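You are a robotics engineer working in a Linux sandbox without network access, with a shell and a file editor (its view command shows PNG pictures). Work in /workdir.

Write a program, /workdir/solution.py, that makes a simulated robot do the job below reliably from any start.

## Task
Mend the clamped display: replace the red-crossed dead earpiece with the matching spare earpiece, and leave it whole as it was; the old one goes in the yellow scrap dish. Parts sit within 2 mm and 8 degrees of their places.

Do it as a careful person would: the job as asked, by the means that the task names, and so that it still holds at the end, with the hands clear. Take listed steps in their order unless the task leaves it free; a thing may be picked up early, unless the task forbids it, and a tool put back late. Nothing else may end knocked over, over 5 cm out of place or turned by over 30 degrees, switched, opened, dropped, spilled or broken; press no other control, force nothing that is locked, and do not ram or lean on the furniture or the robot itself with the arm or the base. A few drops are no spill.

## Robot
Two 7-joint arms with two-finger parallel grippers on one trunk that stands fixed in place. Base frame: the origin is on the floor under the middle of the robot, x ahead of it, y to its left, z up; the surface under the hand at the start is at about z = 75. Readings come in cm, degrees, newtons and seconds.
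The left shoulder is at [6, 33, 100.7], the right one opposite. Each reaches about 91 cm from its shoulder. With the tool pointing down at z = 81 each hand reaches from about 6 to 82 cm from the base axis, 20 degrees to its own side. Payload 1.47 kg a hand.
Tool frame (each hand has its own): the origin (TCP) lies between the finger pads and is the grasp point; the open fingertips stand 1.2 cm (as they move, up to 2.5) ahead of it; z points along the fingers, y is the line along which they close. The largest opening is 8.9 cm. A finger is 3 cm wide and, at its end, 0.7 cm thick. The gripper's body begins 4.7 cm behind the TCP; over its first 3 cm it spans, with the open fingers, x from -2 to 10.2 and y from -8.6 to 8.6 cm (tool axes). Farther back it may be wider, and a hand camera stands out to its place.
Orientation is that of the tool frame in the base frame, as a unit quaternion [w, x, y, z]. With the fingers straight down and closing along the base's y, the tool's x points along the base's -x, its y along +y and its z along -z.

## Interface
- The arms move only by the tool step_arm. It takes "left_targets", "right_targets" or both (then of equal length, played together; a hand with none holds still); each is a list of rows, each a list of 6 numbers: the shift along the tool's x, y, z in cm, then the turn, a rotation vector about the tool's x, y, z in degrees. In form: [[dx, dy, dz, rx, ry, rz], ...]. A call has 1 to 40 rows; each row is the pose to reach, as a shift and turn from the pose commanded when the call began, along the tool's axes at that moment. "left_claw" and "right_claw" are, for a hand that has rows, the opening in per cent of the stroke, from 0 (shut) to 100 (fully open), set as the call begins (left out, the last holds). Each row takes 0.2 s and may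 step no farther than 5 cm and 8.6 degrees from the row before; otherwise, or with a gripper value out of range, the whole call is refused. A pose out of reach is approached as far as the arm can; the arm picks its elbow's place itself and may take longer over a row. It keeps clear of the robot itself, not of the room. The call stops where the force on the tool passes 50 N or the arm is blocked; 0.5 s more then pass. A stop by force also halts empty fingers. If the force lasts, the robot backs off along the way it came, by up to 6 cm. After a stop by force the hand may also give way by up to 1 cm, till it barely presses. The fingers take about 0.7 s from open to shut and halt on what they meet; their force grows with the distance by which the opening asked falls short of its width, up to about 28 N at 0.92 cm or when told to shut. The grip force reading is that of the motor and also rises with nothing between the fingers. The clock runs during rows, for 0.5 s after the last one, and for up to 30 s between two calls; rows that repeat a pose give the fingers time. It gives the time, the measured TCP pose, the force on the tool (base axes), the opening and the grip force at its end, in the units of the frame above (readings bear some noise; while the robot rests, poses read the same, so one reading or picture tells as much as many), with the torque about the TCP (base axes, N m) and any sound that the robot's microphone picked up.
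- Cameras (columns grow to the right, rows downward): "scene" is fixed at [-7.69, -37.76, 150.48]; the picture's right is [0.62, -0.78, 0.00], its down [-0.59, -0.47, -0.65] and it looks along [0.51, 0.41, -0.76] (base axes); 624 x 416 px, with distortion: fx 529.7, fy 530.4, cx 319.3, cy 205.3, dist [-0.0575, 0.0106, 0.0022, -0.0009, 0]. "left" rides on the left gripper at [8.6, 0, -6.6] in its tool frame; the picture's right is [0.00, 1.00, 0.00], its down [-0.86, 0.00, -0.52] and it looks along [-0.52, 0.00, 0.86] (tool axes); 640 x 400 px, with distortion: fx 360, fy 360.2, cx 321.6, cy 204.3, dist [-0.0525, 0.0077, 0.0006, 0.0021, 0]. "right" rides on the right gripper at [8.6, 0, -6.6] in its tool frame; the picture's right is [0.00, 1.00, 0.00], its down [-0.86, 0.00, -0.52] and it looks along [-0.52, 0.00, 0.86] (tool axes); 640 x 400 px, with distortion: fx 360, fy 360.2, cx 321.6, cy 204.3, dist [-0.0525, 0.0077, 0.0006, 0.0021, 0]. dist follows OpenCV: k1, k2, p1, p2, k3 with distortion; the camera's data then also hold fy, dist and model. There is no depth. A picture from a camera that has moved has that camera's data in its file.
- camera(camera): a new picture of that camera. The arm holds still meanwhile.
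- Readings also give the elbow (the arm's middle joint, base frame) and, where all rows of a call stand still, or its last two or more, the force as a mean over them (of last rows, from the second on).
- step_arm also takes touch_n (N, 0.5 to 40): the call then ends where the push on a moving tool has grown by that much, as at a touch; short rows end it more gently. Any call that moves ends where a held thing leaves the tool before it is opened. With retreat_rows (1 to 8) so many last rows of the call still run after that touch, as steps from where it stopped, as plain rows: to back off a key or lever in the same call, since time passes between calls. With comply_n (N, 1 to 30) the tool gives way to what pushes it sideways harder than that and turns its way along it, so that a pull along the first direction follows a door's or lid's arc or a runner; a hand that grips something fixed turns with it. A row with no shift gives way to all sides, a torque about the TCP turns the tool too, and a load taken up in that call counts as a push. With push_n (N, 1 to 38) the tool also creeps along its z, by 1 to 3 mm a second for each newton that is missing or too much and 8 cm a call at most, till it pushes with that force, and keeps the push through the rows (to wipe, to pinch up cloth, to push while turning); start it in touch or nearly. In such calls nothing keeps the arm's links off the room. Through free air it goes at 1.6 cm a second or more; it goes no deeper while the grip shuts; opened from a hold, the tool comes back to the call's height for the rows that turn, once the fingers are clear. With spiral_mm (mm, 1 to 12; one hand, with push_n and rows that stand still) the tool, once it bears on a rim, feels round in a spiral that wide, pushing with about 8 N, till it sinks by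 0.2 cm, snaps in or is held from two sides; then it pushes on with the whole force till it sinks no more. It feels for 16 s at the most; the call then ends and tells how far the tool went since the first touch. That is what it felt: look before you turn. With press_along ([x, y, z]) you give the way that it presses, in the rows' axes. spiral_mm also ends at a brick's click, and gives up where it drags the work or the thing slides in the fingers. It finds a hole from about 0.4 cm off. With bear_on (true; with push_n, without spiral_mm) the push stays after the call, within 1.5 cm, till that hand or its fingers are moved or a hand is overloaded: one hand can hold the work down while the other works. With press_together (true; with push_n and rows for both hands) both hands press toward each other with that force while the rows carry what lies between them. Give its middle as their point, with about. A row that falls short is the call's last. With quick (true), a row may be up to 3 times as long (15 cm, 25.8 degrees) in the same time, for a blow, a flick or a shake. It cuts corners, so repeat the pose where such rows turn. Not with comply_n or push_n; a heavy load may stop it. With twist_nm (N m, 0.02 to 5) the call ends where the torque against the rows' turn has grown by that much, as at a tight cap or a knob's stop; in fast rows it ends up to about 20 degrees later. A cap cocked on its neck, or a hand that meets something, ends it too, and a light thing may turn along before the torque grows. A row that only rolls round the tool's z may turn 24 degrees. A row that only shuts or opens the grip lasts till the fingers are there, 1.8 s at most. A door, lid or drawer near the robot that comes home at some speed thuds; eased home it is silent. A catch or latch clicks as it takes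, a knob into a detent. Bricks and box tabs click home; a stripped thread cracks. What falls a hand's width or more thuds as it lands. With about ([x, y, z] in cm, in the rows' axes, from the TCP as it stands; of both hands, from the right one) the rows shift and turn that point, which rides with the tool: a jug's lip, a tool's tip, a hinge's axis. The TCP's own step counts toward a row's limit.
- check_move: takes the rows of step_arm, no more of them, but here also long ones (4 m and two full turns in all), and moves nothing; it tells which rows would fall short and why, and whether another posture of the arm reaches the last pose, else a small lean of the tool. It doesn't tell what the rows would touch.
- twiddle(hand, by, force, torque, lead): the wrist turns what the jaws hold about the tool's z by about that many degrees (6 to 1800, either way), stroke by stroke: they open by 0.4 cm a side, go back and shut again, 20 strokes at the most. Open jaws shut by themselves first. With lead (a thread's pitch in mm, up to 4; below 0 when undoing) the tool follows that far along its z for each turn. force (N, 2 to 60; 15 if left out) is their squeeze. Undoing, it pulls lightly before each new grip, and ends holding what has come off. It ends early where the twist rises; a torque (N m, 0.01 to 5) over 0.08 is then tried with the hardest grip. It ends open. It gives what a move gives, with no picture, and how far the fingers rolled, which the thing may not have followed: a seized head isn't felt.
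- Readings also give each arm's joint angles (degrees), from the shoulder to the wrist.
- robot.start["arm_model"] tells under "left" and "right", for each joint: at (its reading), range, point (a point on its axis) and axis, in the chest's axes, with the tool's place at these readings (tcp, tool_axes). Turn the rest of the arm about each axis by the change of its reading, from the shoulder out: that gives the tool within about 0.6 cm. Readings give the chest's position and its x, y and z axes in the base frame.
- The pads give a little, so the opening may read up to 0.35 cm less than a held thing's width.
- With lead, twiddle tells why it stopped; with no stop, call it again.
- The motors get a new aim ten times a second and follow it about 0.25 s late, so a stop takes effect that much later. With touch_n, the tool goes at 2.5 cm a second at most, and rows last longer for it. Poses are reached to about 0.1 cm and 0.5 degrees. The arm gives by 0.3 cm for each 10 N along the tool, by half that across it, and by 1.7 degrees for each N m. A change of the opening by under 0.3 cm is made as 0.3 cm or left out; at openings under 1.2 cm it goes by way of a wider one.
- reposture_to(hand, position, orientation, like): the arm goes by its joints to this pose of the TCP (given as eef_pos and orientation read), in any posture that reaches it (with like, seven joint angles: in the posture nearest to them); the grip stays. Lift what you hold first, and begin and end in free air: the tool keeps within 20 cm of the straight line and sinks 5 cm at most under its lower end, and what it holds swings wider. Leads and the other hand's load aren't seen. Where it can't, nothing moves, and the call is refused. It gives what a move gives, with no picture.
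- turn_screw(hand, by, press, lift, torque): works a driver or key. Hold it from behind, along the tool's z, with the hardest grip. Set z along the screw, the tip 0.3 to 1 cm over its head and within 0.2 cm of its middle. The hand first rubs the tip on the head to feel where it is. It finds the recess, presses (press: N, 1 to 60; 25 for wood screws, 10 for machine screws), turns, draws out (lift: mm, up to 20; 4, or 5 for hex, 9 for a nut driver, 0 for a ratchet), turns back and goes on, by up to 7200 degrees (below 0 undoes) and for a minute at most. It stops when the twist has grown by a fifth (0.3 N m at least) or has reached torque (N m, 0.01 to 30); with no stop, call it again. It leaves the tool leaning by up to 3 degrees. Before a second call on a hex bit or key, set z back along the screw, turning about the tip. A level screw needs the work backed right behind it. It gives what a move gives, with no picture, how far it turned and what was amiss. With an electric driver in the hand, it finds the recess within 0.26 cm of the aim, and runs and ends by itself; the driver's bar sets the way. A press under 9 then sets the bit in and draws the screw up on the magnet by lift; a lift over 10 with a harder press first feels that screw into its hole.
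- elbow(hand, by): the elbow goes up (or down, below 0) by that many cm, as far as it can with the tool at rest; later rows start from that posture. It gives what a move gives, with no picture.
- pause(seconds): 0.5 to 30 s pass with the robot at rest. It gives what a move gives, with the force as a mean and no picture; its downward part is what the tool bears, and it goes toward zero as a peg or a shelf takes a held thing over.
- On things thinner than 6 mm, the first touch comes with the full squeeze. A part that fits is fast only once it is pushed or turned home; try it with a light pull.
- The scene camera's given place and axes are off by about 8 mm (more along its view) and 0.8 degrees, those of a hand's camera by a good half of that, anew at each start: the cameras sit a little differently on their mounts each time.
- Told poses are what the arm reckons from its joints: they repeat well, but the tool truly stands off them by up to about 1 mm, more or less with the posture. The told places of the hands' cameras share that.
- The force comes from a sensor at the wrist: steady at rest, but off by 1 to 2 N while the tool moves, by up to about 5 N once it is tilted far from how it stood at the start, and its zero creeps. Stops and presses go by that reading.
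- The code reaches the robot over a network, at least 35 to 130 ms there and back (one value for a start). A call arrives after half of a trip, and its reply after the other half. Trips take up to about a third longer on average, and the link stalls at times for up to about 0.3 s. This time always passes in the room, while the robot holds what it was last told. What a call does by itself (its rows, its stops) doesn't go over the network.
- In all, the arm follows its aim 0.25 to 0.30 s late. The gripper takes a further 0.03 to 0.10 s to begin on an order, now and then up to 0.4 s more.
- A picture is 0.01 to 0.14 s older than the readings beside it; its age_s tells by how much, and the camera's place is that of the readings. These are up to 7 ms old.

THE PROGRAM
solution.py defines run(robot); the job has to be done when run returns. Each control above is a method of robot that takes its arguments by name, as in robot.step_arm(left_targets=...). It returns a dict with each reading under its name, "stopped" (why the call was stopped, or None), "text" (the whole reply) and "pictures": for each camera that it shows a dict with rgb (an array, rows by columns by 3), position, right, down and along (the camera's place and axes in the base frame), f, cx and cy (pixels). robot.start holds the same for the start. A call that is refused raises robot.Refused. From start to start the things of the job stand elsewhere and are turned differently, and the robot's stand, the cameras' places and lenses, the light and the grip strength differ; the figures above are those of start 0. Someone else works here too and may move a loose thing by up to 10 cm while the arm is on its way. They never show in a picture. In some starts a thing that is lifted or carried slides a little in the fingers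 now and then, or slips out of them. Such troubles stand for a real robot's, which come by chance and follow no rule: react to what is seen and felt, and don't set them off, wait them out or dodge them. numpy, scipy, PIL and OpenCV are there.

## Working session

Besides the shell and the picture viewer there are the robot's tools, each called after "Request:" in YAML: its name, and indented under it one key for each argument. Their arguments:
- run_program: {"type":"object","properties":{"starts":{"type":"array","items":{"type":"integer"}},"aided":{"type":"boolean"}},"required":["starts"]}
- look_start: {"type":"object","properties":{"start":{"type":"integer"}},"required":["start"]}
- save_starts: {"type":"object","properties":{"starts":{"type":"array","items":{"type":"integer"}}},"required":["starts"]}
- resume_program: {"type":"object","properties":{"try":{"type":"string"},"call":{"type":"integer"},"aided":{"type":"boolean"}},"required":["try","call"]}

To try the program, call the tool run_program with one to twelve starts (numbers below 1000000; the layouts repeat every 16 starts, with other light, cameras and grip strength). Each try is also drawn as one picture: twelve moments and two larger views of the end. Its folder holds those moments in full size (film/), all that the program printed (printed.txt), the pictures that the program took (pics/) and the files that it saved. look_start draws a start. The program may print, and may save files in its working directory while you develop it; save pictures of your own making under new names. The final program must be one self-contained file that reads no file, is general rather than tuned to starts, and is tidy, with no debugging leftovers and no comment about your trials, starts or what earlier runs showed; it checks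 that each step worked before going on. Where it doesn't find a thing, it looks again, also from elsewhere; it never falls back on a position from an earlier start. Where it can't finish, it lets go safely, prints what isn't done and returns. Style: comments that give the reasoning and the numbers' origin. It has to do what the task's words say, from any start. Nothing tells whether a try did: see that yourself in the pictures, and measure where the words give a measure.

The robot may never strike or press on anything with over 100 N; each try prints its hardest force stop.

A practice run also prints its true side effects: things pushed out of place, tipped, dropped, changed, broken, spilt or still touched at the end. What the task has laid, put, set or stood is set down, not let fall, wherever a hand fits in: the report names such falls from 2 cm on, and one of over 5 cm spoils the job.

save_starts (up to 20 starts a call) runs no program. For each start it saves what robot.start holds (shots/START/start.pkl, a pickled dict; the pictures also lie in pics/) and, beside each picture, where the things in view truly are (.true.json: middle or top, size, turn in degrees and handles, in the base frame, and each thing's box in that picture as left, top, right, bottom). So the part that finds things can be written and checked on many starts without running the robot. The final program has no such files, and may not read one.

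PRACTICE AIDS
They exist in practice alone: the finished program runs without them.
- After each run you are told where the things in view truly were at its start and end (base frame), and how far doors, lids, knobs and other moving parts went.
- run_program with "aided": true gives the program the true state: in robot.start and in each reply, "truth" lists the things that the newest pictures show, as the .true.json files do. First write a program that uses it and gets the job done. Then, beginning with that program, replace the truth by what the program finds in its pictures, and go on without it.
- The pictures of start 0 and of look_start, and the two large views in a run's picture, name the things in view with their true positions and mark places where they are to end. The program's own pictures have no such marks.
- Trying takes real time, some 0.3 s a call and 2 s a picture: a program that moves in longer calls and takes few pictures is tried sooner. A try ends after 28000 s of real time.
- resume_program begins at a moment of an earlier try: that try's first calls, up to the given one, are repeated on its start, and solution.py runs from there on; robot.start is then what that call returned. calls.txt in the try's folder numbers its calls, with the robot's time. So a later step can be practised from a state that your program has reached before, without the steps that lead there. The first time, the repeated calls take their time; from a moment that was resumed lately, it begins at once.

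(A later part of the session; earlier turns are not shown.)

Request:
run_program:
  starts: [3,4,6,7,8,9,10,11,12,13,14,15]
  aided: true

```text
start 3: the program ran to its end; ended at 169 s after 152 calls; force stops 0; side effects: none; picture: runs/013_start3/film.png
truly, at the start (base frame, cm): matching spare earpiece middle [32.8, -0.3, 76.2], turned -92.0 degrees; earpiece bracket middle [43.2, -3.0, 77.1], turned -90.0 degrees; red-crossed dead earpiece middle [44.4, -4.0, 76.9], turned -90.0 degrees; yellow scrap dish top [44.3, -25.4, 75.4], turned -81.0 degrees; cleaner lid middle [63.3, -8.5, 86.7], turned to -0.0 degrees (shut 0.0, open 105.0); test button middle [54.5, 17.5, 77.3], slid to -0.0 (shut 0.0, open 0.2); glue brush middle [52.0, 8.8, 75.4], turned -90.0 degrees; charging pad middle [59.5, 8.2, 75.5], turned -90.0 degrees; logic board middle [53.5, -1.0, 75.1], turned -86.0 degrees; speaker tester middle [57.5, 20.5, 76.3], turned -90.0 degrees; broad spare earpiece middle [32.9, 5.4, 76.2], turned -92.0 degrees; curing button middle [57.0, -29.0, 81.3], slid to -0.0 (shut 0.0, open 0.2); yellow scrap dish middle [44.3, -25.4, 75.8], turned -81.0 degrees; ultrasonic cleaner middle [63.5, -8.5, 80.7], turned -90.0 degrees; logic board middle [53.5, -8.5, 75.1], turned -95.0 degrees; red spares mat middle [32.6, -2.1, 75.5], turned -92.0 degrees
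truly, at the end (base frame, cm): matching spare earpiece middle [44.4, -4.0, 76.9], turned -90.0 degrees; earpiece bracket middle [43.2, -3.0, 77.1], turned -90.0 degrees; red-crossed dead earpiece middle [44.3, -25.4, 75.6], turned -81.0 degrees; yellow scrap dish top [44.3, -25.4, 75.4], turned -81.0 degrees; narrow spare earpiece middle [32.7, -5.4, 76.2], turned -92.0 degrees; red spares mat middle [32.6, -2.1, 75.5], turned -92.0 degrees; glue pot lid middle [53.8, -15.3, 76.6], turned -90.0 degrees; logic board middle [53.5, -8.5, 75.1], turned -95.0 degrees; cleaner lid middle [63.3, -8.5, 86.7], turned to -0.0 degrees (shut 0.0, open 105.0); broad spare earpiece middle [32.9, 5.4, 76.2], turned -92.0 degrees; ultraviolet glue pot middle [53.8, -15.3, 75.9], turned -90.0 degrees; cleaner start button middle [57.6, -13.5, 78.3], slid to -0.0 (shut 0.0, open 0.2); logic board middle [53.5, -1.0, 75.1], turned -86.0 degrees; yellow scrap dish middle [44.3, -25.4, 75.8], turned -81.0 degrees; ultrasonic cleaner middle [63.5, -8.5, 80.7], turned -90.0 degrees; glue brush middle [52.0, 8.8, 75.4], turned -90.0 degrees
truly, parts that move: cleaner lid turns from 0 (shut) to 105 (open) degrees: -0 at the start, -0 to -0 on the way, -0 at the end; test button slides from 0 (shut) to 2 (open) mm: -0 at the start, -0 to -0 on the way, -0 at the end; curing button slides from 0 (shut) to 2 (open) mm: -0 at the start, -0 to -0 on the way, -0 at the end; heat dial turns from 0 (shut) to 180 (open) degrees: 0 at the start, 0 to 0 on the way, 0 at the end; cleaner start button slides from 0 (shut) to 2 (open) mm: -0 at the start, -0 to -0 on the way, -0 at the end; curing drawer slides from 0 (shut) to 150 (open) mm: 0 at the start, 0 to 0 on the way, 0 at the end

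start 4: the program ran to its end; ended at 150 s after 144 calls; force stops 0; side effects: none; picture: runs/013_start4/film.png
truly, at the start (base frame, cm): matching spare earpiece middle [32.7, -1.1, 76.2], turned -86.0 degrees; earpiece bracket middle [43.2, -3.0, 77.1], turned -90.0 degrees; red-crossed dead earpiece middle [44.4, -4.0, 76.9], turned -90.0 degrees; yellow scrap dish top [33.3, -26.5, 75.4], turned -111.0 degrees; test button middle [54.5, 17.5, 77.3], slid to -0.0 (shut 0.0, open 0.2); glue brush middle [52.0, 8.8, 75.4], turned -90.0 degrees; broad spare earpiece middle [32.2, 4.5, 76.2], turned -86.0 degrees; speaker tester middle [57.5, 20.5, 76.3], turned -90.0 degrees; curing button middle [57.0, -29.0, 81.3], slid to -0.0 (shut 0.0, open 0.2); charging pad middle [59.5, 8.2, 75.5], turned -90.0 degrees; yellow scrap dish middle [33.3, -26.5, 75.8], turned -111.0 degrees; logic board middle [53.5, -1.0, 75.1], turned -86.0 degrees; heat dial middle [55.3, 31.4, 77.9], turned to 0.0 degrees (shut 0.0, open 180.0); glue pot lid middle [53.8, -15.3, 76.6], turned -90.0 degrees; cleaner lid middle [63.3, -8.5, 86.7], turned to -0.0 degrees (shut 0.0, open 105.0); cleaner start button middle [57.6, -13.5, 78.3], slid to -0.0 (shut 0.0, open 0.2)
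truly, at the end (base frame, cm): matching spare earpiece middle [44.4, -4.0, 76.9], turned -90.0 degrees; selfie camera middle [39.7, 6.8, 75.3], turned -111.0 degrees; earpiece bracket middle [42.2, 3.6, 75.4], turned -90.0 degrees; red-crossed dead earpiece middle [33.4, -26.4, 75.6], turned -111.0 degrees; yellow scrap dish top [33.3, -26.5, 75.4], turned -111.0 degrees; narrow spare earpiece middle [33.1, -6.2, 76.2], turned -86.0 degrees; red spares mat middle [32.7, -3.0, 75.5], turned -86.0 degrees; glue pot lid middle [53.8, -15.3, 76.6], turned -90.0 degrees; broad spare earpiece middle [32.2, 4.5, 76.2], turned -86.0 degrees; logic board middle [53.5, -8.5, 75.1], turned -95.0 degrees; cleaner lid middle [63.3, -8.5, 86.7], turned to -0.0 degrees (shut 0.0, open 105.0); ultraviolet glue pot middle [53.8, -15.3, 75.9], turned -90.0 degrees; cleaner start button middle [57.6, -13.5, 78.3], slid to -0.0 (shut 0.0, open 0.2); logic board middle [53.5, -1.0, 75.1], turned -86.0 degrees; yellow scrap dish middle [33.3, -26.5, 75.8], turned -111.0 degrees; ultrasonic cleaner middle [63.5, -8.5, 80.7], turned -90.0 degrees
truly, parts that move: test button slides from 0 (shut) to 2 (open) mm: -0 at the start, -0 to -0 on the way, -0 at the end; curing button slides from 0 (shut) to 2 (open) mm: -0 at the start, -0 to -0 on the way, -0 at the end; heat dial turns from 0 (shut) to 180 (open) degrees: 0 at the start, 0 to 0 on the way, 0 at the end; cleaner lid turns from 0 (shut) to 105 (open) degrees: -0 at the start, -0 to -0 on the way, -0 at the end; cleaner start button slides from 0 (shut) to 2 (open) mm: -0 at the start, -0 to -0 on the way, -0 at the end; curing drawer slides from 0 (shut) to 150 (open) mm: 0 at the start, 0 to 0 on the way, 0 at the end

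start 6: the program ran to its end; ended at 177 s after 152 calls; force stops 0; side effects: none; picture: runs/013_start6/film.png
truly, at the start (base frame, cm): matching spare earpiece middle [42.3, 0.4, 76.2], turned -85.0 degrees; earpiece bracket middle [53.2, -3.0, 77.1], turned -90.0 degrees; red-crossed dead earpiece middle [54.4, -4.0, 76.9], turned -90.0 degrees; yellow scrap dish top [53.6, -27.6, 75.4], turned -124.0 degrees; broad spare earpiece middle [41.7, 6.0, 76.2], turned -85.0 degrees; red spares mat middle [42.3, -1.4, 75.5], turned -85.0 degrees; narrow spare earpiece middle [42.8, -4.7, 76.2], turned -85.0 degrees; glue brush middle [62.0, 8.8, 75.4], turned -90.0 degrees; test button middle [64.5, 17.5, 77.3], slid to -0.0 (shut 0.0, open 0.2); logic board middle [63.5, -1.0, 75.1], turned -86.0 degrees; speaker tester middle [67.5, 20.5, 76.3], turned -90.0 degrees; yellow scrap dish middle [53.6, -27.6, 75.8], turned -124.0 degrees; charging pad middle [69.5, 8.2, 75.5], turned -90.0 degrees; heat dial middle [65.3, 31.4, 77.9], turned to 0.0 degrees (shut 0.0, open 180.0); cleaner lid middle [73.3, -8.5, 86.7], turned to -0.0 degrees (shut 0.0, open 105.0); logic board middle [63.5, -8.5, 75.1], turned -95.0 degrees
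truly, at the end (base frame, cm): matching spare earpiece middle [54.4, -4.0, 76.9], turned -90.0 degrees; earpiece bracket middle [53.2, -3.0, 77.1], turned -90.0 degrees; red-crossed dead earpiece middle [53.6, -27.6, 75.6], turned -124.0 degrees; yellow scrap dish top [53.6, -27.6, 75.4], turned -124.0 degrees; narrow spare earpiece middle [42.8, -4.7, 76.2], turned -85.0 degrees; red spares mat middle [42.3, -1.4, 75.5], turned -85.0 degrees; glue pot lid middle [63.8, -15.3, 76.6], turned -90.0 degrees; logic board middle [63.5, -8.5, 75.1], turned -95.0 degrees; cleaner lid middle [73.3, -8.5, 86.7], turned to -0.0 degrees (shut 0.0, open 105.0); cleaner start button middle [67.6, -13.5, 78.3], slid to -0.0 (shut 0.0, open 0.2); ultraviolet glue pot middle [63.8, -15.3, 75.9], turned -90.0 degrees; broad spare earpiece middle [41.7, 6.0, 76.2], turned -85.0 degrees; logic board middle [63.5, -1.0, 75.1], turned -86.0 degrees; yellow scrap dish middle [53.6, -27.6, 75.8], turned -124.0 degrees; ultrasonic cleaner middle [73.5, -8.5, 80.7], turned -90.0 degrees; glue brush middle [62.0, 8.8, 75.4], turned -90.0 degrees
truly, parts that move: test button slides from 0 (shut) to 2 (open) mm: -0 at the start, -0 to -0 on the way, -0 at the end; heat dial turns from 0 (shut) to 180 (open) degrees: 0 at the start, 0 to 0 on the way, 0 at the end; cleaner lid turns from 0 (shut) to 105 (open) degrees: -0 at the start, -0 to -0 on the way, -0 at the end; curing button slides from 0 (shut) to 2 (open) mm: -0 at the start, -0 to -0 on the way, -0 at the end; cleaner start button slides from 0 (shut) to 2 (open) mm: -0 at the start, -0 to -0 on the way, -0 at the end; curing drawer slides from 0 (shut) to 150 (open) mm: 0 at the start, 0 to 0 on the way, 0 at the end

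start 7: the program ran to its end; ended at 171 s after 152 calls; force stops 0; side effects: none; picture: runs/013_start7/film.png
truly, at the start (base frame, cm): matching spare earpiece middle [44.0, -0.3, 76.2], turned -92.0 degrees; earpiece bracket middle [53.2, -3.0, 77.1], turned -90.0 degrees; red-crossed dead earpiece middle [54.4, -4.0, 76.9], turned -90.0 degrees; yellow scrap dish top [53.8, -24.0, 75.4], turned -58.0 degrees; broad spare earpiece middle [44.1, 5.4, 76.2], turned -92.0 degrees; red spares mat middle [43.8, -2.1, 75.5], turned -92.0 degrees; narrow spare earpiece middle [43.9, -5.4, 76.2], turned -92.0 degrees; glue brush middle [62.0, 8.8, 75.4], turned -90.0 degrees; test button middle [64.5, 17.5, 77.3], slid to -0.0 (shut 0.0, open 0.2); logic board middle [63.5, -1.0, 75.1], turned -86.0 degrees; cleaner lid middle [73.3, -8.5, 86.7], turned to -0.0 degrees (shut 0.0, open 105.0); charging pad middle [69.5, 8.2, 75.5], turned -90.0 degrees; speaker tester middle [67.5, 20.5, 76.3], turned -90.0 degrees; logic board middle [63.5, -8.5, 75.1], turned -95.0 degrees; yellow scrap dish middle [53.8, -24.0, 75.8], turned -58.0 degrees; heat dial middle [65.3, 31.4, 77.9], turned to 0.0 degrees (shut 0.0, open 180.0)
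truly, at the end (base frame, cm): matching spare earpiece middle [54.4, -4.0, 76.9], turned -90.0 degrees; earpiece bracket middle [53.2, -3.0, 77.1], turned -90.0 degrees; red-crossed dead earpiece middle [53.7, -24.0, 75.6], turned -58.0 degrees; yellow scrap dish top [53.8, -24.0, 75.4], turned -58.0 degrees; narrow spare earpiece middle [43.9, -5.4, 76.2], turned -92.0 degrees; red spares mat middle [43.8, -2.1, 75.5], turned -92.0 degrees; glue pot lid middle [63.8, -15.3, 76.6], turned -90.0 degrees; broad spare earpiece middle [44.1, 5.4, 76.2], turned -92.0 degrees; logic board middle [63.5, -8.5, 75.1], turned -95.0 degrees; cleaner lid middle [73.3, -8.5, 86.7], turned to -0.0 degrees (shut 0.0, open 105.0); cleaner start button middle [67.6, -13.5, 78.3], slid to -0.0 (shut 0.0, open 0.2); ultraviolet glue pot middle [63.8, -15.3, 75.9], turned -90.0 degrees; yellow scrap dish middle [53.8, -24.0, 75.8], turned -58.0 degrees; logic board middle [63.5, -1.0, 75.1], turned -86.0 degrees; ultrasonic cleaner middle [73.5, -8.5, 80.7], turned -90.0 degrees; glue brush middle [62.0, 8.8, 75.4], turned -90.0 degrees
truly, parts that move: test button slides from 0 (shut) to 2 (open) mm: -0 at the start, -0 to -0 on the way, -0 at the end; cleaner lid turns from 0 (shut) to 105 (open) degrees: -0 at the start, -0 to -0 on the way, -0 at the end; heat dial turns from 0 (shut) to 180 (open) degrees: 0 at the start, 0 to 0 on the way, 0 at the end; curing button slides from 0 (shut) to 2 (open) mm: -0 at the start, -0 to -0 on the way, -0 at the end; cleaner start button slides from 0 (shut) to 2 (open) mm: -0 at the start, -0 to -0 on the way, -0 at the end; curing drawer slides from 0 (shut) to 150 (open) mm: 0 at the start, 0 to 0 on the way, 0 at the end

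start 8: the program ran to its end; ended at 181 s after 152 calls; force stops 0; side effects: none; picture: runs/013_start8/film.png
truly, at the start (base frame, cm): matching spare earpiece middle [42.2, -5.1, 76.2], turned -91.0 degrees; earpiece bracket middle [53.2, -3.0, 77.1], turned -90.0 degrees; red-crossed dead earpiece middle [54.4, -4.0, 76.9], turned -90.0 degrees; yellow scrap dish top [55.0, -22.8, 75.4], turned -90.0 degrees; narrow spare earpiece middle [42.2, -10.2, 76.2], turned -91.0 degrees; yellow scrap dish middle [55.0, -22.8, 75.8], turned -90.0 degrees; red spares mat middle [42.1, -7.0, 75.5], turned -91.0 degrees; broad spare earpiece middle [42.2, 0.5, 76.2], turned -91.0 degrees; curing button middle [67.0, -29.0, 81.3], slid to -0.0 (shut 0.0, open 0.2); glue pot lid middle [63.8, -15.3, 76.6], turned -90.0 degrees; ultraviolet glue pot middle [63.8, -15.3, 75.9], turned -90.0 degrees; cleaner start button middle [67.6, -13.5, 78.3], slid to -0.0 (shut 0.0, open 0.2); cleaner lid middle [73.3, -8.5, 86.7], turned to -0.0 degrees (shut 0.0, open 105.0); logic board middle [63.5, -8.5, 75.1], turned -95.0 degrees; curing drawer middle [70.4, -25.5, 76.5], slid to 0.0 (shut 0.0, open 15.0); glue brush middle [62.0, 8.8, 75.4], turned -90.0 degrees
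truly, at the end (base frame, cm): matching spare earpiece middle [54.4, -4.0, 76.9], turned -90.0 degrees; earpiece bracket middle [53.2, -3.0, 77.1], turned -90.0 degrees; red-crossed dead earpiece middle [55.0, -22.8, 75.6], turned -90.0 degrees; yellow scrap dish top [55.0, -22.8, 75.4], turned -90.0 degrees; narrow spare earpiece middle [42.2, -10.2, 76.2], turned -91.0 degrees; red spares mat middle [42.1, -7.0, 75.5], turned -91.0 degrees; broad spare earpiece middle [42.2, 0.5, 76.2], turned -91.0 degrees; glue pot lid middle [63.8, -15.3, 76.6], turned -90.0 degrees; logic board middle [63.5, -8.5, 75.1], turned -95.0 degrees; yellow scrap dish middle [55.0, -22.8, 75.8], turned -90.0 degrees; cleaner lid middle [73.3, -8.5, 86.7], turned to -0.0 degrees (shut 0.0, open 105.0); ultraviolet glue pot middle [63.8, -15.3, 75.9], turned -90.0 degrees; cleaner start button middle [67.6, -13.5, 78.3], slid to -0.0 (shut 0.0, open 0.2); logic board middle [63.5, -1.0, 75.1], turned -86.0 degrees; ultrasonic cleaner middle [73.5, -8.5, 80.7], turned -90.0 degrees; glue brush middle [62.0, 8.8, 75.4], turned -90.0 degrees
truly, parts that move: curing button slides from 0 (shut) to 2 (open) mm: -0 at the start, -0 to -0 on the way, -0 at the end; cleaner start button slides from 0 (shut) to 2 (open) mm: -0 at the start, -0 to -0 on the way, -0 at the end; cleaner lid turns from 0 (shut) to 105 (open) degrees: -0 at the start, -0 to -0 on the way, -0 at the end; curing drawer slides from 0 (shut) to 150 (open) mm: 0 at the start, 0 to 0 on the way, 0 at the end; test button slides from 0 (shut) to 2 (open) mm: -0 at the start, -0 to -0 on the way, -0 at the end

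start 9: the program ran to its end; ended at 176 s after 156 calls; force stops 0; side effects: none; picture: runs/013_start9/film.png
truly, at the start (base frame, cm): matching spare earpiece middle [37.2, 1.6, 76.2], turned -93.0 degrees; earpiece bracket middle [48.2, -3.0, 77.1], turned -90.0 degrees; red-crossed dead earpiece middle [49.4, -4.0, 76.9], turned -90.0 degrees; yellow scrap dish top [50.1, -25.6, 75.4], turned -65.0 degrees; broad spare earpiece middle [37.4, 7.2, 76.2], turned -93.0 degrees; yellow scrap dish middle [50.1, -25.6, 75.8], turned -65.0 degrees; narrow spare earpiece middle [37.0, -3.5, 76.2], turned -93.0 degrees; red spares mat middle [37.0, -0.3, 75.5], turned -93.0 degrees; curing button middle [62.0, -29.0, 81.3], slid to -0.0 (shut 0.0, open 0.2); glue pot lid middle [58.8, -15.3, 76.6], turned -90.0 degrees; ultraviolet glue pot middle [58.8, -15.3, 75.9], turned -90.0 degrees; cleaner start button middle [62.6, -13.5, 78.3], slid to -0.0 (shut 0.0, open 0.2); cleaner lid middle [68.3, -8.5, 86.7], turned to -0.0 degrees (shut 0.0, open 105.0); glue brush middle [57.0, 8.8, 75.4], turned -90.0 degrees; logic board middle [58.5, -8.5, 75.1], turned -95.0 degrees; test button middle [59.5, 17.5, 77.3], slid to -0.0 (shut 0.0, open 0.2)
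truly, at the end (base frame, cm): matching spare earpiece middle [49.4, -3.8, 76.9], turned -90.0 degrees; earpiece bracket middle [48.2, -3.0, 77.1], turned -90.0 degrees; red-crossed dead earpiece middle [50.3, -25.4, 75.6], turned -65.0 degrees; yellow scrap dish top [50.1, -25.6, 75.4], turned -65.0 degrees; narrow spare earpiece middle [37.0, -3.5, 76.2], turned -93.0 degrees; red spares mat middle [37.0, -0.3, 75.5], turned -93.0 degrees; glue pot lid middle [58.8, -15.3, 76.6], turned -90.0 degrees; logic board middle [58.5, -8.5, 75.1], turned -95.0 degrees; cleaner lid middle [68.3, -8.5, 86.7], turned to -0.0 degrees (shut 0.0, open 105.0); ultraviolet glue pot middle [58.8, -15.3, 75.9], turned -90.0 degrees; cleaner start button middle [62.6, -13.5, 78.3], slid to -0.0 (shut 0.0, open 0.2); logic board middle [58.5, -1.0, 75.1], turned -86.0 degrees; broad spare earpiece middle [37.4, 7.2, 76.2], turned -93.0 degrees; yellow scrap dish middle [50.1, -25.6, 75.8], turned -65.0 degrees; ultrasonic cleaner middle [68.5, -8.5, 80.7], turned -90.0 degrees; glue brush middle [57.0, 8.8, 75.4], turned -90.0 degrees
truly, parts that move: curing button slides from 0 (shut) to 2 (open) mm: -0 at the start, -0 to -0 on the way, -0 at the end; cleaner start button slides from 0 (shut) to 2 (open) mm: -0 at the start, -0 to -0 on the way, -0 at the end; cleaner lid turns from 0 (shut) to 105 (open) degrees: -0 at the start, -0 to -0 on the way, -0 at the end; test button slides from 0 (shut) to 2 (open) mm: -0 at the start, -0 to -0 on the way, -0 at the end; curing drawer slides from 0 (shut) to 150 (open) mm: 0 at the start, 0 to 0 on the way, 0 at the end; heat dial turns from 0 (shut) to 180 (open) degrees: 0 at the start, 0 to 0 on the way, 0 at the end

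start 10: the program ran to its end; ended at 188 s after 168 calls; force stops 0; side effects: none; picture: runs/013_start10/film.png
truly, at the start (base frame, cm): matching spare earpiece middle [32.9, -9.3, 76.2], turned -91.0 degrees; earpiece bracket middle [43.2, -8.0, 77.1], turned -90.0 degrees; red-crossed dead earpiece middle [44.4, -9.0, 76.9], turned -90.0 degrees; yellow scrap dish top [38.6, -29.1, 75.4], turned -65.0 degrees; curing button middle [57.0, -34.0, 81.3], slid to -0.0 (shut 0.0, open 0.2); yellow scrap dish middle [38.6, -29.1, 75.8], turned -65.0 degrees; curing box middle [63.5, -30.5, 78.1], turned -90.0 degrees; curing drawer middle [60.4, -30.5, 76.5], slid to 0.0 (shut 0.0, open 15.0); glue pot lid middle [53.8, -20.3, 76.6], turned -90.0 degrees; cleaner lid middle [63.3, -13.5, 86.7], turned to -0.0 degrees (shut 0.0, open 105.0); cleaner start button middle [57.6, -18.5, 78.3], slid to -0.0 (shut 0.0, open 0.2); ultraviolet glue pot middle [53.8, -20.3, 75.9], turned -90.0 degrees; broad spare earpiece middle [32.8, -3.6, 76.2], turned -91.0 degrees; yellow microfibre cloth middle [59.8, -46.2, 75.1], its own corners [[51.6, -38.3, 75.1], [51.9, -54.0, 75.1], [67.6, -53.9, 75.1], [67.3, -38.2, 75.1]], 100% lying open; glue brush middle [52.0, 3.8, 75.4], turned -90.0 degrees; test button middle [54.5, 12.5, 77.3], slid to -0.0 (shut 0.0, open 0.2)
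truly, at the end (base frame, cm): matching spare earpiece middle [44.5, -9.0, 76.9], turned -90.0 degrees; earpiece bracket middle [43.2, -8.0, 77.1], turned -90.0 degrees; red-crossed dead earpiece middle [38.6, -29.1, 75.6], turned -65.0 degrees; yellow scrap dish top [38.6, -29.1, 75.4], turned -65.0 degrees; narrow spare earpiece middle [32.9, -14.4, 76.2], turned -91.0 degrees; red spares mat middle [32.7, -11.1, 75.5], turned -91.0 degrees; broad spare earpiece middle [32.8, -3.6, 76.2], turned -91.0 degrees; glue pot lid middle [53.8, -20.3, 76.6], turned -90.0 degrees; logic board middle [53.5, -13.5, 75.1], turned -95.0 degrees; cleaner lid middle [63.3, -13.5, 86.7], turned to -0.0 degrees (shut 0.0, open 105.0); yellow scrap dish middle [38.6, -29.1, 75.8], turned -65.0 degrees; ultraviolet glue pot middle [53.8, -20.3, 75.9], turned -90.0 degrees; cleaner start button middle [57.6, -18.5, 78.3], slid to -0.0 (shut 0.0, open 0.2); logic board middle [53.5, -6.0, 75.1], turned -86.0 degrees; ultrasonic cleaner middle [63.5, -13.5, 80.7], turned -90.0 degrees; glue brush middle [52.0, 3.8, 75.4], turned -90.0 degrees
truly, parts that move: curing button slides from 0 (shut) to 2 (open) mm: -0 at the start, -0 to -0 on the way, -0 at the end; curing drawer slides from 0 (shut) to 150 (open) mm: 0 at the start, 0 to 0 on the way, 0 at the end; cleaner lid turns from 0 (shut) to 105 (open) degrees: -0 at the start, -0 to -0 on the way, -0 at the end; cleaner start button slides from 0 (shut) to 2 (open) mm: -0 at the start, -0 to -0 on the way, -0 at the end; test button slides from 0 (shut) to 2 (open) mm: -0 at the start, -0 to -0 on the way, -0 at the end; heat dial turns from 0 (shut) to 180 (open) degrees: 0 at the start, 0 to 0 on the way, 0 at the end

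start 11: the program ran to its end; ended at 174 s after 152 calls; force stops 0; side effects: none; picture: runs/013_start11/film.png
truly, at the start (base frame, cm): matching spare earpiece middle [52.2, -2.9, 76.2], turned -92.0 degrees; selfie camera middle [62.4, -3.0, 77.0], turned -90.0 degrees; earpiece bracket middle [63.2, -3.0, 77.1], turned -90.0 degrees; red-crossed dead earpiece middle [64.4, -4.0, 76.9], turned -90.0 degrees; yellow scrap dish top [54.2, -21.6, 75.4], turned -76.0 degrees; yellow scrap dish middle [54.2, -21.6, 75.8], turned -76.0 degrees; curing button middle [77.0, -29.0, 81.3], slid to -0.0 (shut 0.0, open 0.2); new screen middle [43.7, -60.7, 75.1], turned 180.0 degrees; broad spare earpiece middle [52.3, 2.8, 76.2], turned -92.0 degrees; yellow microfibre cloth middle [79.8, -41.2, 75.1], its own corners [[71.6, -33.3, 75.1], [71.9, -49.0, 75.1], [87.6, -48.9, 75.1], [87.3, -33.2, 75.1]], 100% lying open; glue pot lid middle [73.8, -15.3, 76.6], turned -90.0 degrees; curing drawer middle [80.4, -25.5, 76.5], slid to 0.0 (shut 0.0, open 15.0); narrow spare earpiece middle [52.1, -8.0, 76.2], turned -92.0 degrees; ultraviolet glue pot middle [73.8, -15.3, 75.9], turned -90.0 degrees; curing box middle [83.5, -25.5, 78.1], turned -90.0 degrees; red spares mat middle [52.0, -4.7, 75.5], turned -92.0 degrees
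truly, at the end (base frame, cm): matching spare earpiece middle [64.4, -4.0, 76.9], turned -90.0 degrees; earpiece bracket middle [63.2, -3.0, 77.1], turned -90.0 degrees; red-crossed dead earpiece middle [54.3, -21.6, 75.6], turned -76.0 degrees; yellow scrap dish top [54.2, -21.6, 75.4], turned -76.0 degrees; narrow spare earpiece middle [52.1, -8.0, 76.2], turned -92.0 degrees; red spares mat middle [52.0, -4.7, 75.5], turned -92.0 degrees; broad spare earpiece middle [52.3, 2.8, 76.2], turned -92.0 degrees; yellow scrap dish middle [54.2, -21.6, 75.8], turned -76.0 degrees; glue pot lid middle [73.8, -15.3, 76.6], turned -90.0 degrees; logic board middle [73.5, -8.5, 75.1], turned -95.0 degrees; cleaner lid middle [83.3, -8.5, 86.7], turned to -0.0 degrees (shut 0.0, open 105.0); ultraviolet glue pot middle [73.8, -15.3, 75.9], turned -90.0 degrees; cleaner start button middle [77.6, -13.5, 78.3], slid to -0.0 (shut 0.0, open 0.2); logic board middle [73.5, -1.0, 75.1], turned -86.0 degrees; ultrasonic cleaner middle [83.5, -8.5, 80.7], turned -90.0 degrees; glue brush middle [72.0, 8.8, 75.4], turned -90.0 degrees
truly, parts that move: curing button slides from 0 (shut) to 2 (open) mm: -0 at the start, -0 to -0 on the way, -0 at the end; curing drawer slides from 0 (shut) to 150 (open) mm: 0 at the start, 0 to 0 on the way, 0 at the end; cleaner lid turns from 0 (shut) to 105 (open) degrees: -0 at the start, -0 to -0 on the way, -0 at the end; cleaner start button slides from 0 (shut) to 2 (open) mm: -0 at the start, -0 to -0 on the way, -0 at the end; test button slides from 0 (shut) to 2 (open) mm: -0 at the start, -0 to -0 on the way, -0 at the end

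start 12: the program ran to its end; ended at 169 s after 152 calls; force stops 0; side effects: none; picture: runs/013_start12/film.png
truly, at the start (base frame, cm): matching spare earpiece middle [38.5, -5.0, 76.2], turned -95.0 degrees; earpiece bracket middle [48.2, -3.0, 77.1], turned -90.0 degrees; red-crossed dead earpiece middle [49.4, -4.0, 76.9], turned -90.0 degrees; yellow scrap dish top [36.3, -25.5, 75.4], turned -92.0 degrees; glue brush middle [57.0, 8.8, 75.4], turned -90.0 degrees; yellow scrap dish middle [36.3, -25.5, 75.8], turned -92.0 degrees; test button middle [59.5, 17.5, 77.3], slid to -0.0 (shut 0.0, open 0.2); curing button middle [62.0, -29.0, 81.3], slid to -0.0 (shut 0.0, open 0.2); cleaner lid middle [68.3, -8.5, 86.7], turned to -0.0 degrees (shut 0.0, open 105.0); charging pad middle [64.5, 8.2, 75.5], turned -90.0 degrees; logic board middle [58.5, -1.0, 75.1], turned -86.0 degrees; narrow spare earpiece middle [38.2, -10.1, 76.2], turned -95.0 degrees; glue pot lid middle [58.8, -15.3, 76.6], turned -90.0 degrees; broad spare earpiece middle [38.8, 0.7, 76.2], turned -95.0 degrees; speaker tester middle [62.5, 20.5, 76.3], turned -90.0 degrees; ultraviolet glue pot middle [58.8, -15.3, 75.9], turned -90.0 degrees
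truly, at the end (base frame, cm): matching spare earpiece middle [49.4, -4.0, 76.9], turned -90.0 degrees; earpiece bracket middle [48.2, -3.0, 77.1], turned -90.0 degrees; red-crossed dead earpiece middle [36.3, -25.5, 75.6], turned -92.0 degrees; yellow scrap dish top [36.3, -25.5, 75.4], turned -92.0 degrees; narrow spare earpiece middle [38.2, -10.1, 76.2], turned -95.0 degrees; red spares mat middle [38.2, -6.8, 75.5], turned -95.0 degrees; broad spare earpiece middle [38.8, 0.7, 76.2], turned -95.0 degrees; glue pot lid middle [58.8, -15.3, 76.6], turned -90.0 degrees; logic board middle [58.5, -8.5, 75.1], turned -95.0 degrees; cleaner lid middle [68.3, -8.5, 86.7], turned to -0.0 degrees (shut 0.0, open 105.0); ultraviolet glue pot middle [58.8, -15.3, 75.9], turned -90.0 degrees; cleaner start button middle [62.6, -13.5, 78.3], slid to -0.0 (shut 0.0, open 0.2); logic board middle [58.5, -1.0, 75.1], turned -86.0 degrees; yellow scrap dish middle [36.3, -25.5, 75.8], turned -92.0 degrees; ultrasonic cleaner middle [68.5, -8.5, 80.7], turned -90.0 degrees; glue brush middle [57.0, 8.8, 75.4], turned -90.0 degrees
truly, parts that move: test button slides from 0 (shut) to 2 (open) mm: -0 at the start, -0 to -0 on the way, -0 at the end; curing button slides from 0 (shut) to 2 (open) mm: -0 at the start, -0 to -0 on the way, -0 at the end; cleaner lid turns from 0 (shut) to 105 (open) degrees: -0 at the start, -0 to -0 on the way, -0 at the end; cleaner start button slides from 0 (shut) to 2 (open) mm: -0 at the start, -0 to -0 on the way, -0 at the end; curing drawer slides from 0 (shut) to 150 (open) mm: 0 at the start, 0 to 0 on the way, 0 at the end

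start 13: the program ran to its end; ended at 120 s after 115 calls; force stops 0; side effects: none; picture: runs/013_start13/film.png
truly, at the start (base frame, cm): matching spare earpiece middle [33.2, -6.9, 76.2], turned -91.0 degrees; earpiece bracket middle [43.2, -8.0, 77.1], turned -90.0 degrees; red-crossed dead earpiece middle [44.4, -9.0, 76.9], turned -90.0 degrees; yellow scrap dish top [36.8, -32.2, 75.4], turned -76.0 degrees; test button middle [54.5, 12.5, 77.3], slid to -0.0 (shut 0.0, open 0.2); glue brush middle [52.0, 3.8, 75.4], turned -90.0 degrees; speaker tester middle [57.5, 15.5, 76.3], turned -90.0 degrees; curing button middle [57.0, -34.0, 81.3], slid to -0.0 (shut 0.0, open 0.2); broad spare earpiece middle [33.1, -1.2, 76.2], turned -91.0 degrees; charging pad middle [59.5, 3.2, 75.5], turned -90.0 degrees; logic board middle [53.5, -6.0, 75.1], turned -86.0 degrees; heat dial middle [55.3, 26.4, 77.9], turned to 0.0 degrees (shut 0.0, open 180.0); yellow scrap dish middle [36.8, -32.2, 75.8], turned -76.0 degrees; cleaner lid middle [63.3, -13.5, 86.7], turned to -0.0 degrees (shut 0.0, open 105.0); red spares mat middle [33.0, -8.7, 75.5], turned -91.0 degrees; narrow spare earpiece middle [33.2, -11.9, 76.2], turned -91.0 degrees
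truly, at the end (base frame, cm): matching spare earpiece middle [33.2, -6.9, 76.2], turned -91.0 degrees; selfie camera middle [42.4, 3.1, 75.3], turned -90.0 degrees; earpiece bracket middle [42.2, -1.4, 75.4], turned -90.0 degrees; red-crossed dead earpiece middle [44.4, -9.0, 76.9], turned -90.0 degrees; yellow scrap dish top [36.8, -32.2, 75.4], turned -76.0 degrees; narrow spare earpiece middle [33.2, -11.9, 76.2], turned -91.0 degrees; red spares mat middle [33.0, -8.7, 75.5], turned -91.0 degrees; broad spare earpiece middle [33.1, -1.2, 76.2], turned -91.0 degrees; glue pot lid middle [53.8, -20.3, 76.6], turned -90.0 degrees; logic board middle [53.5, -13.5, 75.1], turned -95.0 degrees; cleaner lid middle [63.3, -13.5, 86.7], turned to -0.0 degrees (shut 0.0, open 105.0); cleaner start button middle [57.6, -18.5, 78.3], slid to -0.0 (shut 0.0, open 0.2); ultraviolet glue pot middle [53.8, -20.3, 75.9], turned -90.0 degrees; logic board middle [53.5, -6.0, 75.1], turned -86.0 degrees; yellow scrap dish middle [36.8, -32.2, 75.8], turned -76.0 degrees; ultrasonic cleaner middle [63.5, -13.5, 80.7], turned -90.0 degrees
truly, parts that move: test button slides from 0 (shut) to 2 (open) mm: -0 at the start, -0 to -0 on the way, -0 at the end; curing button slides from 0 (shut) to 2 (open) mm: -0 at the start, -0 to -0 on the way, -0 at the end; heat dial turns from 0 (shut) to 180 (open) degrees: 0 at the start, 0 to 0 on the way, 0 at the end; cleaner lid turns from 0 (shut) to 105 (open) degrees: -0 at the start, -0 to -0 on the way, -0 at the end; curing drawer slides from 0 (shut) to 150 (open) mm: 0 at the start, 0 to 0 on the way, 0 at the end; cleaner start button slides from 0 (shut) to 2 (open) mm: -0 at the start, -0 to -0 on the way, -0 at the end; heating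 plate switch turns from -9 (shut) to 9 (open) degrees: -9 at the start, -9 to -9 on the way, -9 at the end

start 14: the program ran to its end; ended at 184 s after 152 calls; force stops 0; side effects: none; picture: runs/013_start14/film.png
truly, at the start (base frame, cm): matching spare earpiece middle [37.2, -2.0, 76.2], turned -93.0 degrees; earpiece bracket middle [48.2, -3.0, 77.1], turned -90.0 degrees; red-crossed dead earpiece middle [49.4, -4.0, 76.9], turned -90.0 degrees; yellow scrap dish top [41.1, -31.0, 75.4], turned -97.0 degrees; broad spare earpiece middle [37.4, 3.7, 76.2], turned -93.0 degrees; red spares mat middle [37.0, -3.8, 75.5], turned -93.0 degrees; narrow spare earpiece middle [37.0, -7.1, 76.2], turned -93.0 degrees; yellow scrap dish middle [41.1, -31.0, 75.8], turned -97.0 degrees; curing button middle [62.0, -29.0, 81.3], slid to -0.0 (shut 0.0, open 0.2); glue brush middle [57.0, 8.8, 75.4], turned -90.0 degrees; test button middle [59.5, 17.5, 77.3], slid to -0.0 (shut 0.0, open 0.2); logic board middle [58.5, -1.0, 75.1], turned -86.0 degrees; cleaner lid middle [68.3, -8.5, 86.7], turned to -0.0 degrees (shut 0.0, open 105.0); glue pot lid middle [58.8, -15.3, 76.6], turned -90.0 degrees; logic board middle [58.5, -8.5, 75.1], turned -95.0 degrees; ultraviolet glue pot middle [58.8, -15.3, 75.9], turned -90.0 degrees
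truly, at the end (base frame, cm): matching spare earpiece middle [49.4, -4.0, 76.9], turned -90.0 degrees; earpiece bracket middle [48.2, -3.0, 77.1], turned -90.0 degrees; red-crossed dead earpiece middle [41.2, -31.0, 75.6], turned -97.0 degrees; yellow scrap dish top [41.1, -31.0, 75.4], turned -97.0 degrees; narrow spare earpiece middle [37.0, -7.1, 76.2], turned -93.0 degrees; red spares mat middle [37.0, -3.8, 75.5], turned -93.0 degrees; broad spare earpiece middle [37.4, 3.7, 76.2], turned -93.0 degrees; glue pot lid middle [58.8, -15.3, 76.6], turned -90.0 degrees; logic board middle [58.5, -8.5, 75.1], turned -95.0 degrees; cleaner lid middle [68.3, -8.5, 86.7], turned to -0.0 degrees (shut 0.0, open 105.0); ultraviolet glue pot middle [58.8, -15.3, 75.9], turned -90.0 degrees; cleaner start button middle [62.6, -13.5, 78.3], slid to -0.0 (shut 0.0, open 0.2); logic board middle [58.5, -1.0, 75.1], turned -86.0 degrees; ultrasonic cleaner middle [68.5, -8.5, 80.7], turned -90.0 degrees; yellow scrap dish middle [41.1, -31.0, 75.8], turned -97.0 degrees; glue brush middle [57.0, 8.8, 75.4], turned -90.0 degrees
truly, parts that move: curing button slides from 0 (shut) to 2 (open) mm: -0 at the start, -0 to -0 on the way, -0 at the end; test button slides from 0 (shut) to 2 (open) mm: -0 at the start, -0 to -0 on the way, -0 at the end; cleaner lid turns from 0 (shut) to 105 (open) degrees: -0 at the start, -0 to -0 on the way, -0 at the end; heat dial turns from 0 (shut) to 180 (open) degrees: 0 at the start, 0 to 0 on the way, 0 at the end; heating plate switch turns from -9 (shut) to 9 (open) degrees: -9 at the start, -9 to -9 on the way, -9 at the end; cleaner start button slides from 0 (shut) to 2 (open) mm: -0 at the start, -0 to -0 on the way, -0 at the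 end; curing drawer slides from 0 (shut) to 150 (open) mm: 0 at the start, 0 to 0 on the way, 0 at the end

start 15: the program ran to its end; ended at 179 s after 152 calls; force stops 0; side effects: none; picture: runs/013_start15/film.png
truly, at the start (base frame, cm): matching spare earpiece middle [37.0, -4.9, 76.2], turned -88.0 degrees; earpiece bracket middle [48.2, -3.0, 77.1], turned -90.0 degrees; red-crossed dead earpiece middle [49.4, -4.0, 76.9], turned -90.0 degrees; yellow scrap dish top [39.1, -28.8, 75.4], turned -97.0 degrees; broad spare earpiece middle [36.6, 0.8, 76.2], turned -88.0 degrees; yellow scrap dish middle [39.1, -28.8, 75.8], turned -97.0 degrees; red spares mat middle [36.9, -6.7, 75.5], turned -88.0 degrees; narrow spare earpiece middle [37.2, -10.0, 76.2], turned -88.0 degrees; curing button middle [62.0, -29.0, 81.3], slid to -0.0 (shut 0.0, open 0.2); glue brush middle [57.0, 8.8, 75.4], turned -90.0 degrees; logic board middle [58.5, -1.0, 75.1], turned -86.0 degrees; test button middle [59.5, 17.5, 77.3], slid to -0.0 (shut 0.0, open 0.2); cleaner lid middle [68.3, -8.5, 86.7], turned to -0.0 degrees (shut 0.0, open 105.0); glue pot lid middle [58.8, -15.3, 76.6], turned -90.0 degrees; ultraviolet glue pot middle [58.8, -15.3, 75.9], turned -90.0 degrees; logic board middle [58.5, -8.5, 75.1], turned -95.0 degrees
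truly, at the end (base frame, cm): matching spare earpiece middle [49.5, -4.0, 76.9], turned -90.0 degrees; earpiece bracket middle [48.2, -3.0, 77.1], turned -90.0 degrees; red-crossed dead earpiece middle [39.1, -28.8, 75.6], turned -97.0 degrees; yellow scrap dish top [39.1, -28.8, 75.4], turned -97.0 degrees; narrow spare earpiece middle [37.2, -10.0, 76.2], turned -88.0 degrees; red spares mat middle [36.9, -6.7, 75.5], turned -88.0 degrees; broad spare earpiece middle [36.6, 0.8, 76.2], turned -88.0 degrees; glue pot lid middle [58.8, -15.3, 76.6], turned -90.0 degrees; logic board middle [58.5, -8.5, 75.1], turned -95.0 degrees; cleaner lid middle [68.3, -8.5, 86.7], turned to -0.0 degrees (shut 0.0, open 105.0); ultraviolet glue pot middle [58.8, -15.3, 75.9], turned -90.0 degrees; cleaner start button middle [62.6, -13.5, 78.3], slid to -0.0 (shut 0.0, open 0.2); logic board middle [58.5, -1.0, 75.1], turned -86.0 degrees; yellow scrap dish middle [39.1, -28.8, 75.8], turned -97.0 degrees; ultrasonic cleaner middle [68.5, -8.5, 80.7], turned -90.0 degrees; glue brush middle [57.0, 8.8, 75.4], turned -90.0 degrees
truly, parts that move: curing button slides from 0 (shut) to 2 (open) mm: -0 at the start, -0 to -0 on the way, -0 at the end; test button slides from 0 (shut) to 2 (open) mm: -0 at the start, -0 to -0 on the way, -0 at the end; cleaner lid turns from 0 (shut) to 105 (open) degrees: -0 at the start, -0 to -0 on the way, -0 at the end; heat dial turns from 0 (shut) to 180 (open) degrees: 0 at the start, 0 to 0 on the way, 0 at the end; cleaner start button slides from 0 (shut) to 2 (open) mm: -0 at the start, -0 to -0 on the way, -0 at the end; curing drawer slides from 0 (shut) to 150 (open) mm: 0 at the start, 0 to 0 on the way, 0 at the end
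```

```bash
cd /workdir; for s in 4 10 13 9; do echo == $s; grep -n "RETRY\|left the tool\|in hand\|snap\|thud\|out of reach" runs/013_start$s/log.txt | cut -c1-250; done; echo; for s in 3 6 7 8 11 12 14 15; do echo == $s $(grep -c snap runs/013_start$s/log.txt) $(grep -c "out of reach" runs/013_start$s/log.txt) $(grep  "in hand" runs/013_start$s/log.txt | sed 's/in hand//' | tr -s ' ' | tr '\n' ' '); done
```

```text
== 4
30:   in hand [ 0.02  0.1  -2.69] 0.0 0
50:   in hand [-0.    0.09 -2.69] 0.0 0
74:   in hand [ 0.02 -0.   -2.6 ] 0.0 0
94:   in hand [-0.04  0.08 -2.45] 0.0 2
114:119.8 [40.7 -3.  80.6] -> [ 0.04  5.44 -0.04] F [0.0, -0.2, -0.1] w 0.32 0.0 ["right joints allow a turn about the tool's z of: [350.0, -80.0]", 'stopped in row 4 (right hand): the held thing left the tool; the commanded pose is now the measured 
116:RETRY camera
131:RETRY camera
143:144.4 [38.    6.33 78.54] -> [-0.04  0.01 -0.73] F [-0.2, -0.2, -0.1] w 0.0 4.5 ["right joints allow a turn about the tool's z of: [340.0, -90.0]", 'stopped in row 2 (right hand): the held thing left the tool; the commanded pose is now the measur
146:RETRY camera
== 10
30:   in hand [-0.02  0.02 -2.61] 0.0 0
50:   in hand [-0.02  0.04 -2.59] 0.0 0
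71:78.9 [ 37.69 -28.42  80.6 ] -> [ 3.79 12.48  0.04] F [0.0, 0.6, 0.1] w 0.44 0.0 ["right joints allow a turn about the tool's z of: [340.0, -10.0]", 'stopped in row 5 (right hand): the held thing left the tool; the commanded pose is now the measure
73:RETRY dead
91:   in hand [-0.03  0.04 -2.69] 0.0 1
111:   in hand [-0.05  0.13 -2.49] 0.0 0
134:   in hand [ 0.02  0.08 -2.64] 1.0 0
142:153.2 [40.7  -8.   79.86] -> [ 0.07  0.04 -0.19] F [-6.7, -3.8, 19.8] w 0.0 21.5 ["right joints allow a turn about the tool's z of: [360.0, -20.0]", 'heard: snap'] []
161:   in hand [-0.05  0.   -2.62] 0.0 0
169:183.5 [43.2  -8.   80.01] -> [ 0.01  0.02 -0.17] F [-7.0, -4.6, 19.3] w 0.0 22.1 ["right joints allow a turn about the tool's z of: [360.0, -20.0]", 'heard: snap'] []
== 13
30:   in hand [ 0.02  0.04 -2.66] 0.0 0
44:50.0 [40.7  -8.   80.62] -> [ 0.04 -0.02 -0.48] F [0.2, 0.2, 0.1] w 0.4 0.1 ["right joints allow a turn about the tool's z of: [320.0, -40.0]", 'stopped in row 4 (right hand): the held thing left the tool; the commanded pose is now the measured on
47:RETRY camera
65:   in hand [ 0.05  0.05 -2.56] 0.0 0
86:RETRY dead
101:RETRY dead
116:RETRY dead
== 9
30:   in hand [ 0.02  0.12 -2.6 ] 0.0 0
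50:   in hand [-0.04  0.12 -2.66] 0.0 1
74:   in hand [ 0.15  0.18 -2.63] 0.0 0
94:   in hand [ 0.01  0.09 -2.63] 0.0 2
121:   in hand [-0.    0.06 -2.62] 0.0 2
129:140.8 [45.7  -3.   79.84] -> [ 0.03  0.06 -0.13] F [-7.4, -7.2, 20.5] w 0.0 21.8 ["right joints allow a turn about the tool's z of: [360.0, -70.0]", 'heard: snap'] []
131:142.9 [49.7 -3.  81.5] -> [ 0.03 -0.02 -0.16] F [-0.2, 0.3, 0.1] w 5.33 0.0 ["right joints allow a turn about the tool's z of: [360.0, -70.0]", 'heard: snap'] ['selfie camer [47.4, -3.0, 77.1] y-91 t0']
148:   in hand [-0.05  0.11 -2.54] 0.0 0
156:171.2 [48.2  -3.   79.98] -> [ 0.01  0.05 -0.17] F [-6.5, -6.8, 19.8] w 0.0 22.1 ["right joints allow a turn about the tool's z of: [360.0, -70.0]", 'heard: snap'] []

== 3 2 0 [ 0.06 0. -2.61] 0.0 0 [ 0.03 -0.05 -2.71] 0.0 1 [ 0.02 0. -2.66] 0.0 0 [-0.04 0.01 -2.58] 0.0 2 [ 0.08 -0.03 -2.52] 0.0 0 [-0.04 -0.03 -2.54] 0.0 0
== 6 2 0 [-0.01 0.05 -2.67] 0.0 0 [ 0.03 -0.02 -2.58] 0.0 0 [ 0.1 -0.03 -2.63] 0.0 0 [-0.02 -0.01 -2.56] 0.0 1 [ 0.02 -0.03 -2.54] 0.0 0 [ 0.05 0.01 -2.56] 0.0 0
== 7 2 0 [ 0.03 0.03 -2.62] 0.0 0 [ 0.04 0.11 -2.62] 0.0 0 [-0.02 -0.03 -2.63] 0.0 0 [-0.01 0.09 -2.54] 0.0 1 [ 0.02 0. -2.62] 0.0 0 [ 0.09 0.05 -2.57] 0.0 0
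== 8 2 0 [ 0.03 0.02 -2.64] 0.0 0 [-0.07 -0.02 -2.76] 0.0 0 [-0.04 0.01 -2.62] 0.0 0 [ 0.03 -0.04 -2.56] 0.0 1 [-0.01 -0.02 -2.52] 0.0 0 [-0.08 -0.05 -2.57] 0.0 0
== 11 2 0 [ 0.03 0.02 -2.64] 0.0 0 [-0.01 -0.02 -2.64] 0.0 1 [ 0.07 0.07 -2.68] 0.0 0 [ 0.01 -0.01 -2.58] 0.0 1 [ 0.03 -0.04 -2.58] 0.0 1 [ 0.02 0.05 -2.51] 0.0 0
== 12 2 0 [ 0.01 -0.09 -2.59] 0.0 0 [ 0.03 0. -2.61] 0.0 0 [ 0.07 0.02 -2.63] 0.0 0 [ 0.02 0. -2.63] 0.0 1 [ 0.02 -0.01 -2.55] 0.0 0 [-0.01 0.03 -2.6 ] 0.0 0
== 14 2 0 [-0.03 -0.04 -2.6 ] 0.0 0 [-0.05 0.02 -2.69] 0.0 0 [ 0.14 -0.01 -2.66] 0.0 0 [-0.02 0. -2.56] 0.0 1 [-0.01 -0.02 -2.52] 0.0 0 [-0.1 0.03 -2.5 ] 0.0 0
== 15 2 0 [ 0.04 -0.07 -2.64] 0.0 0 [ 0.04 -0.06 -2.68] 0.0 0 [-0.04 -0.02 -2.69] 0.0 0 [ 0.01 -0.02 -2.53] 0.0 0 [ 0.02 -0.09 -2.59] 0.0 0 [-0.05 -0.04 -2.57] 0.0 0
```

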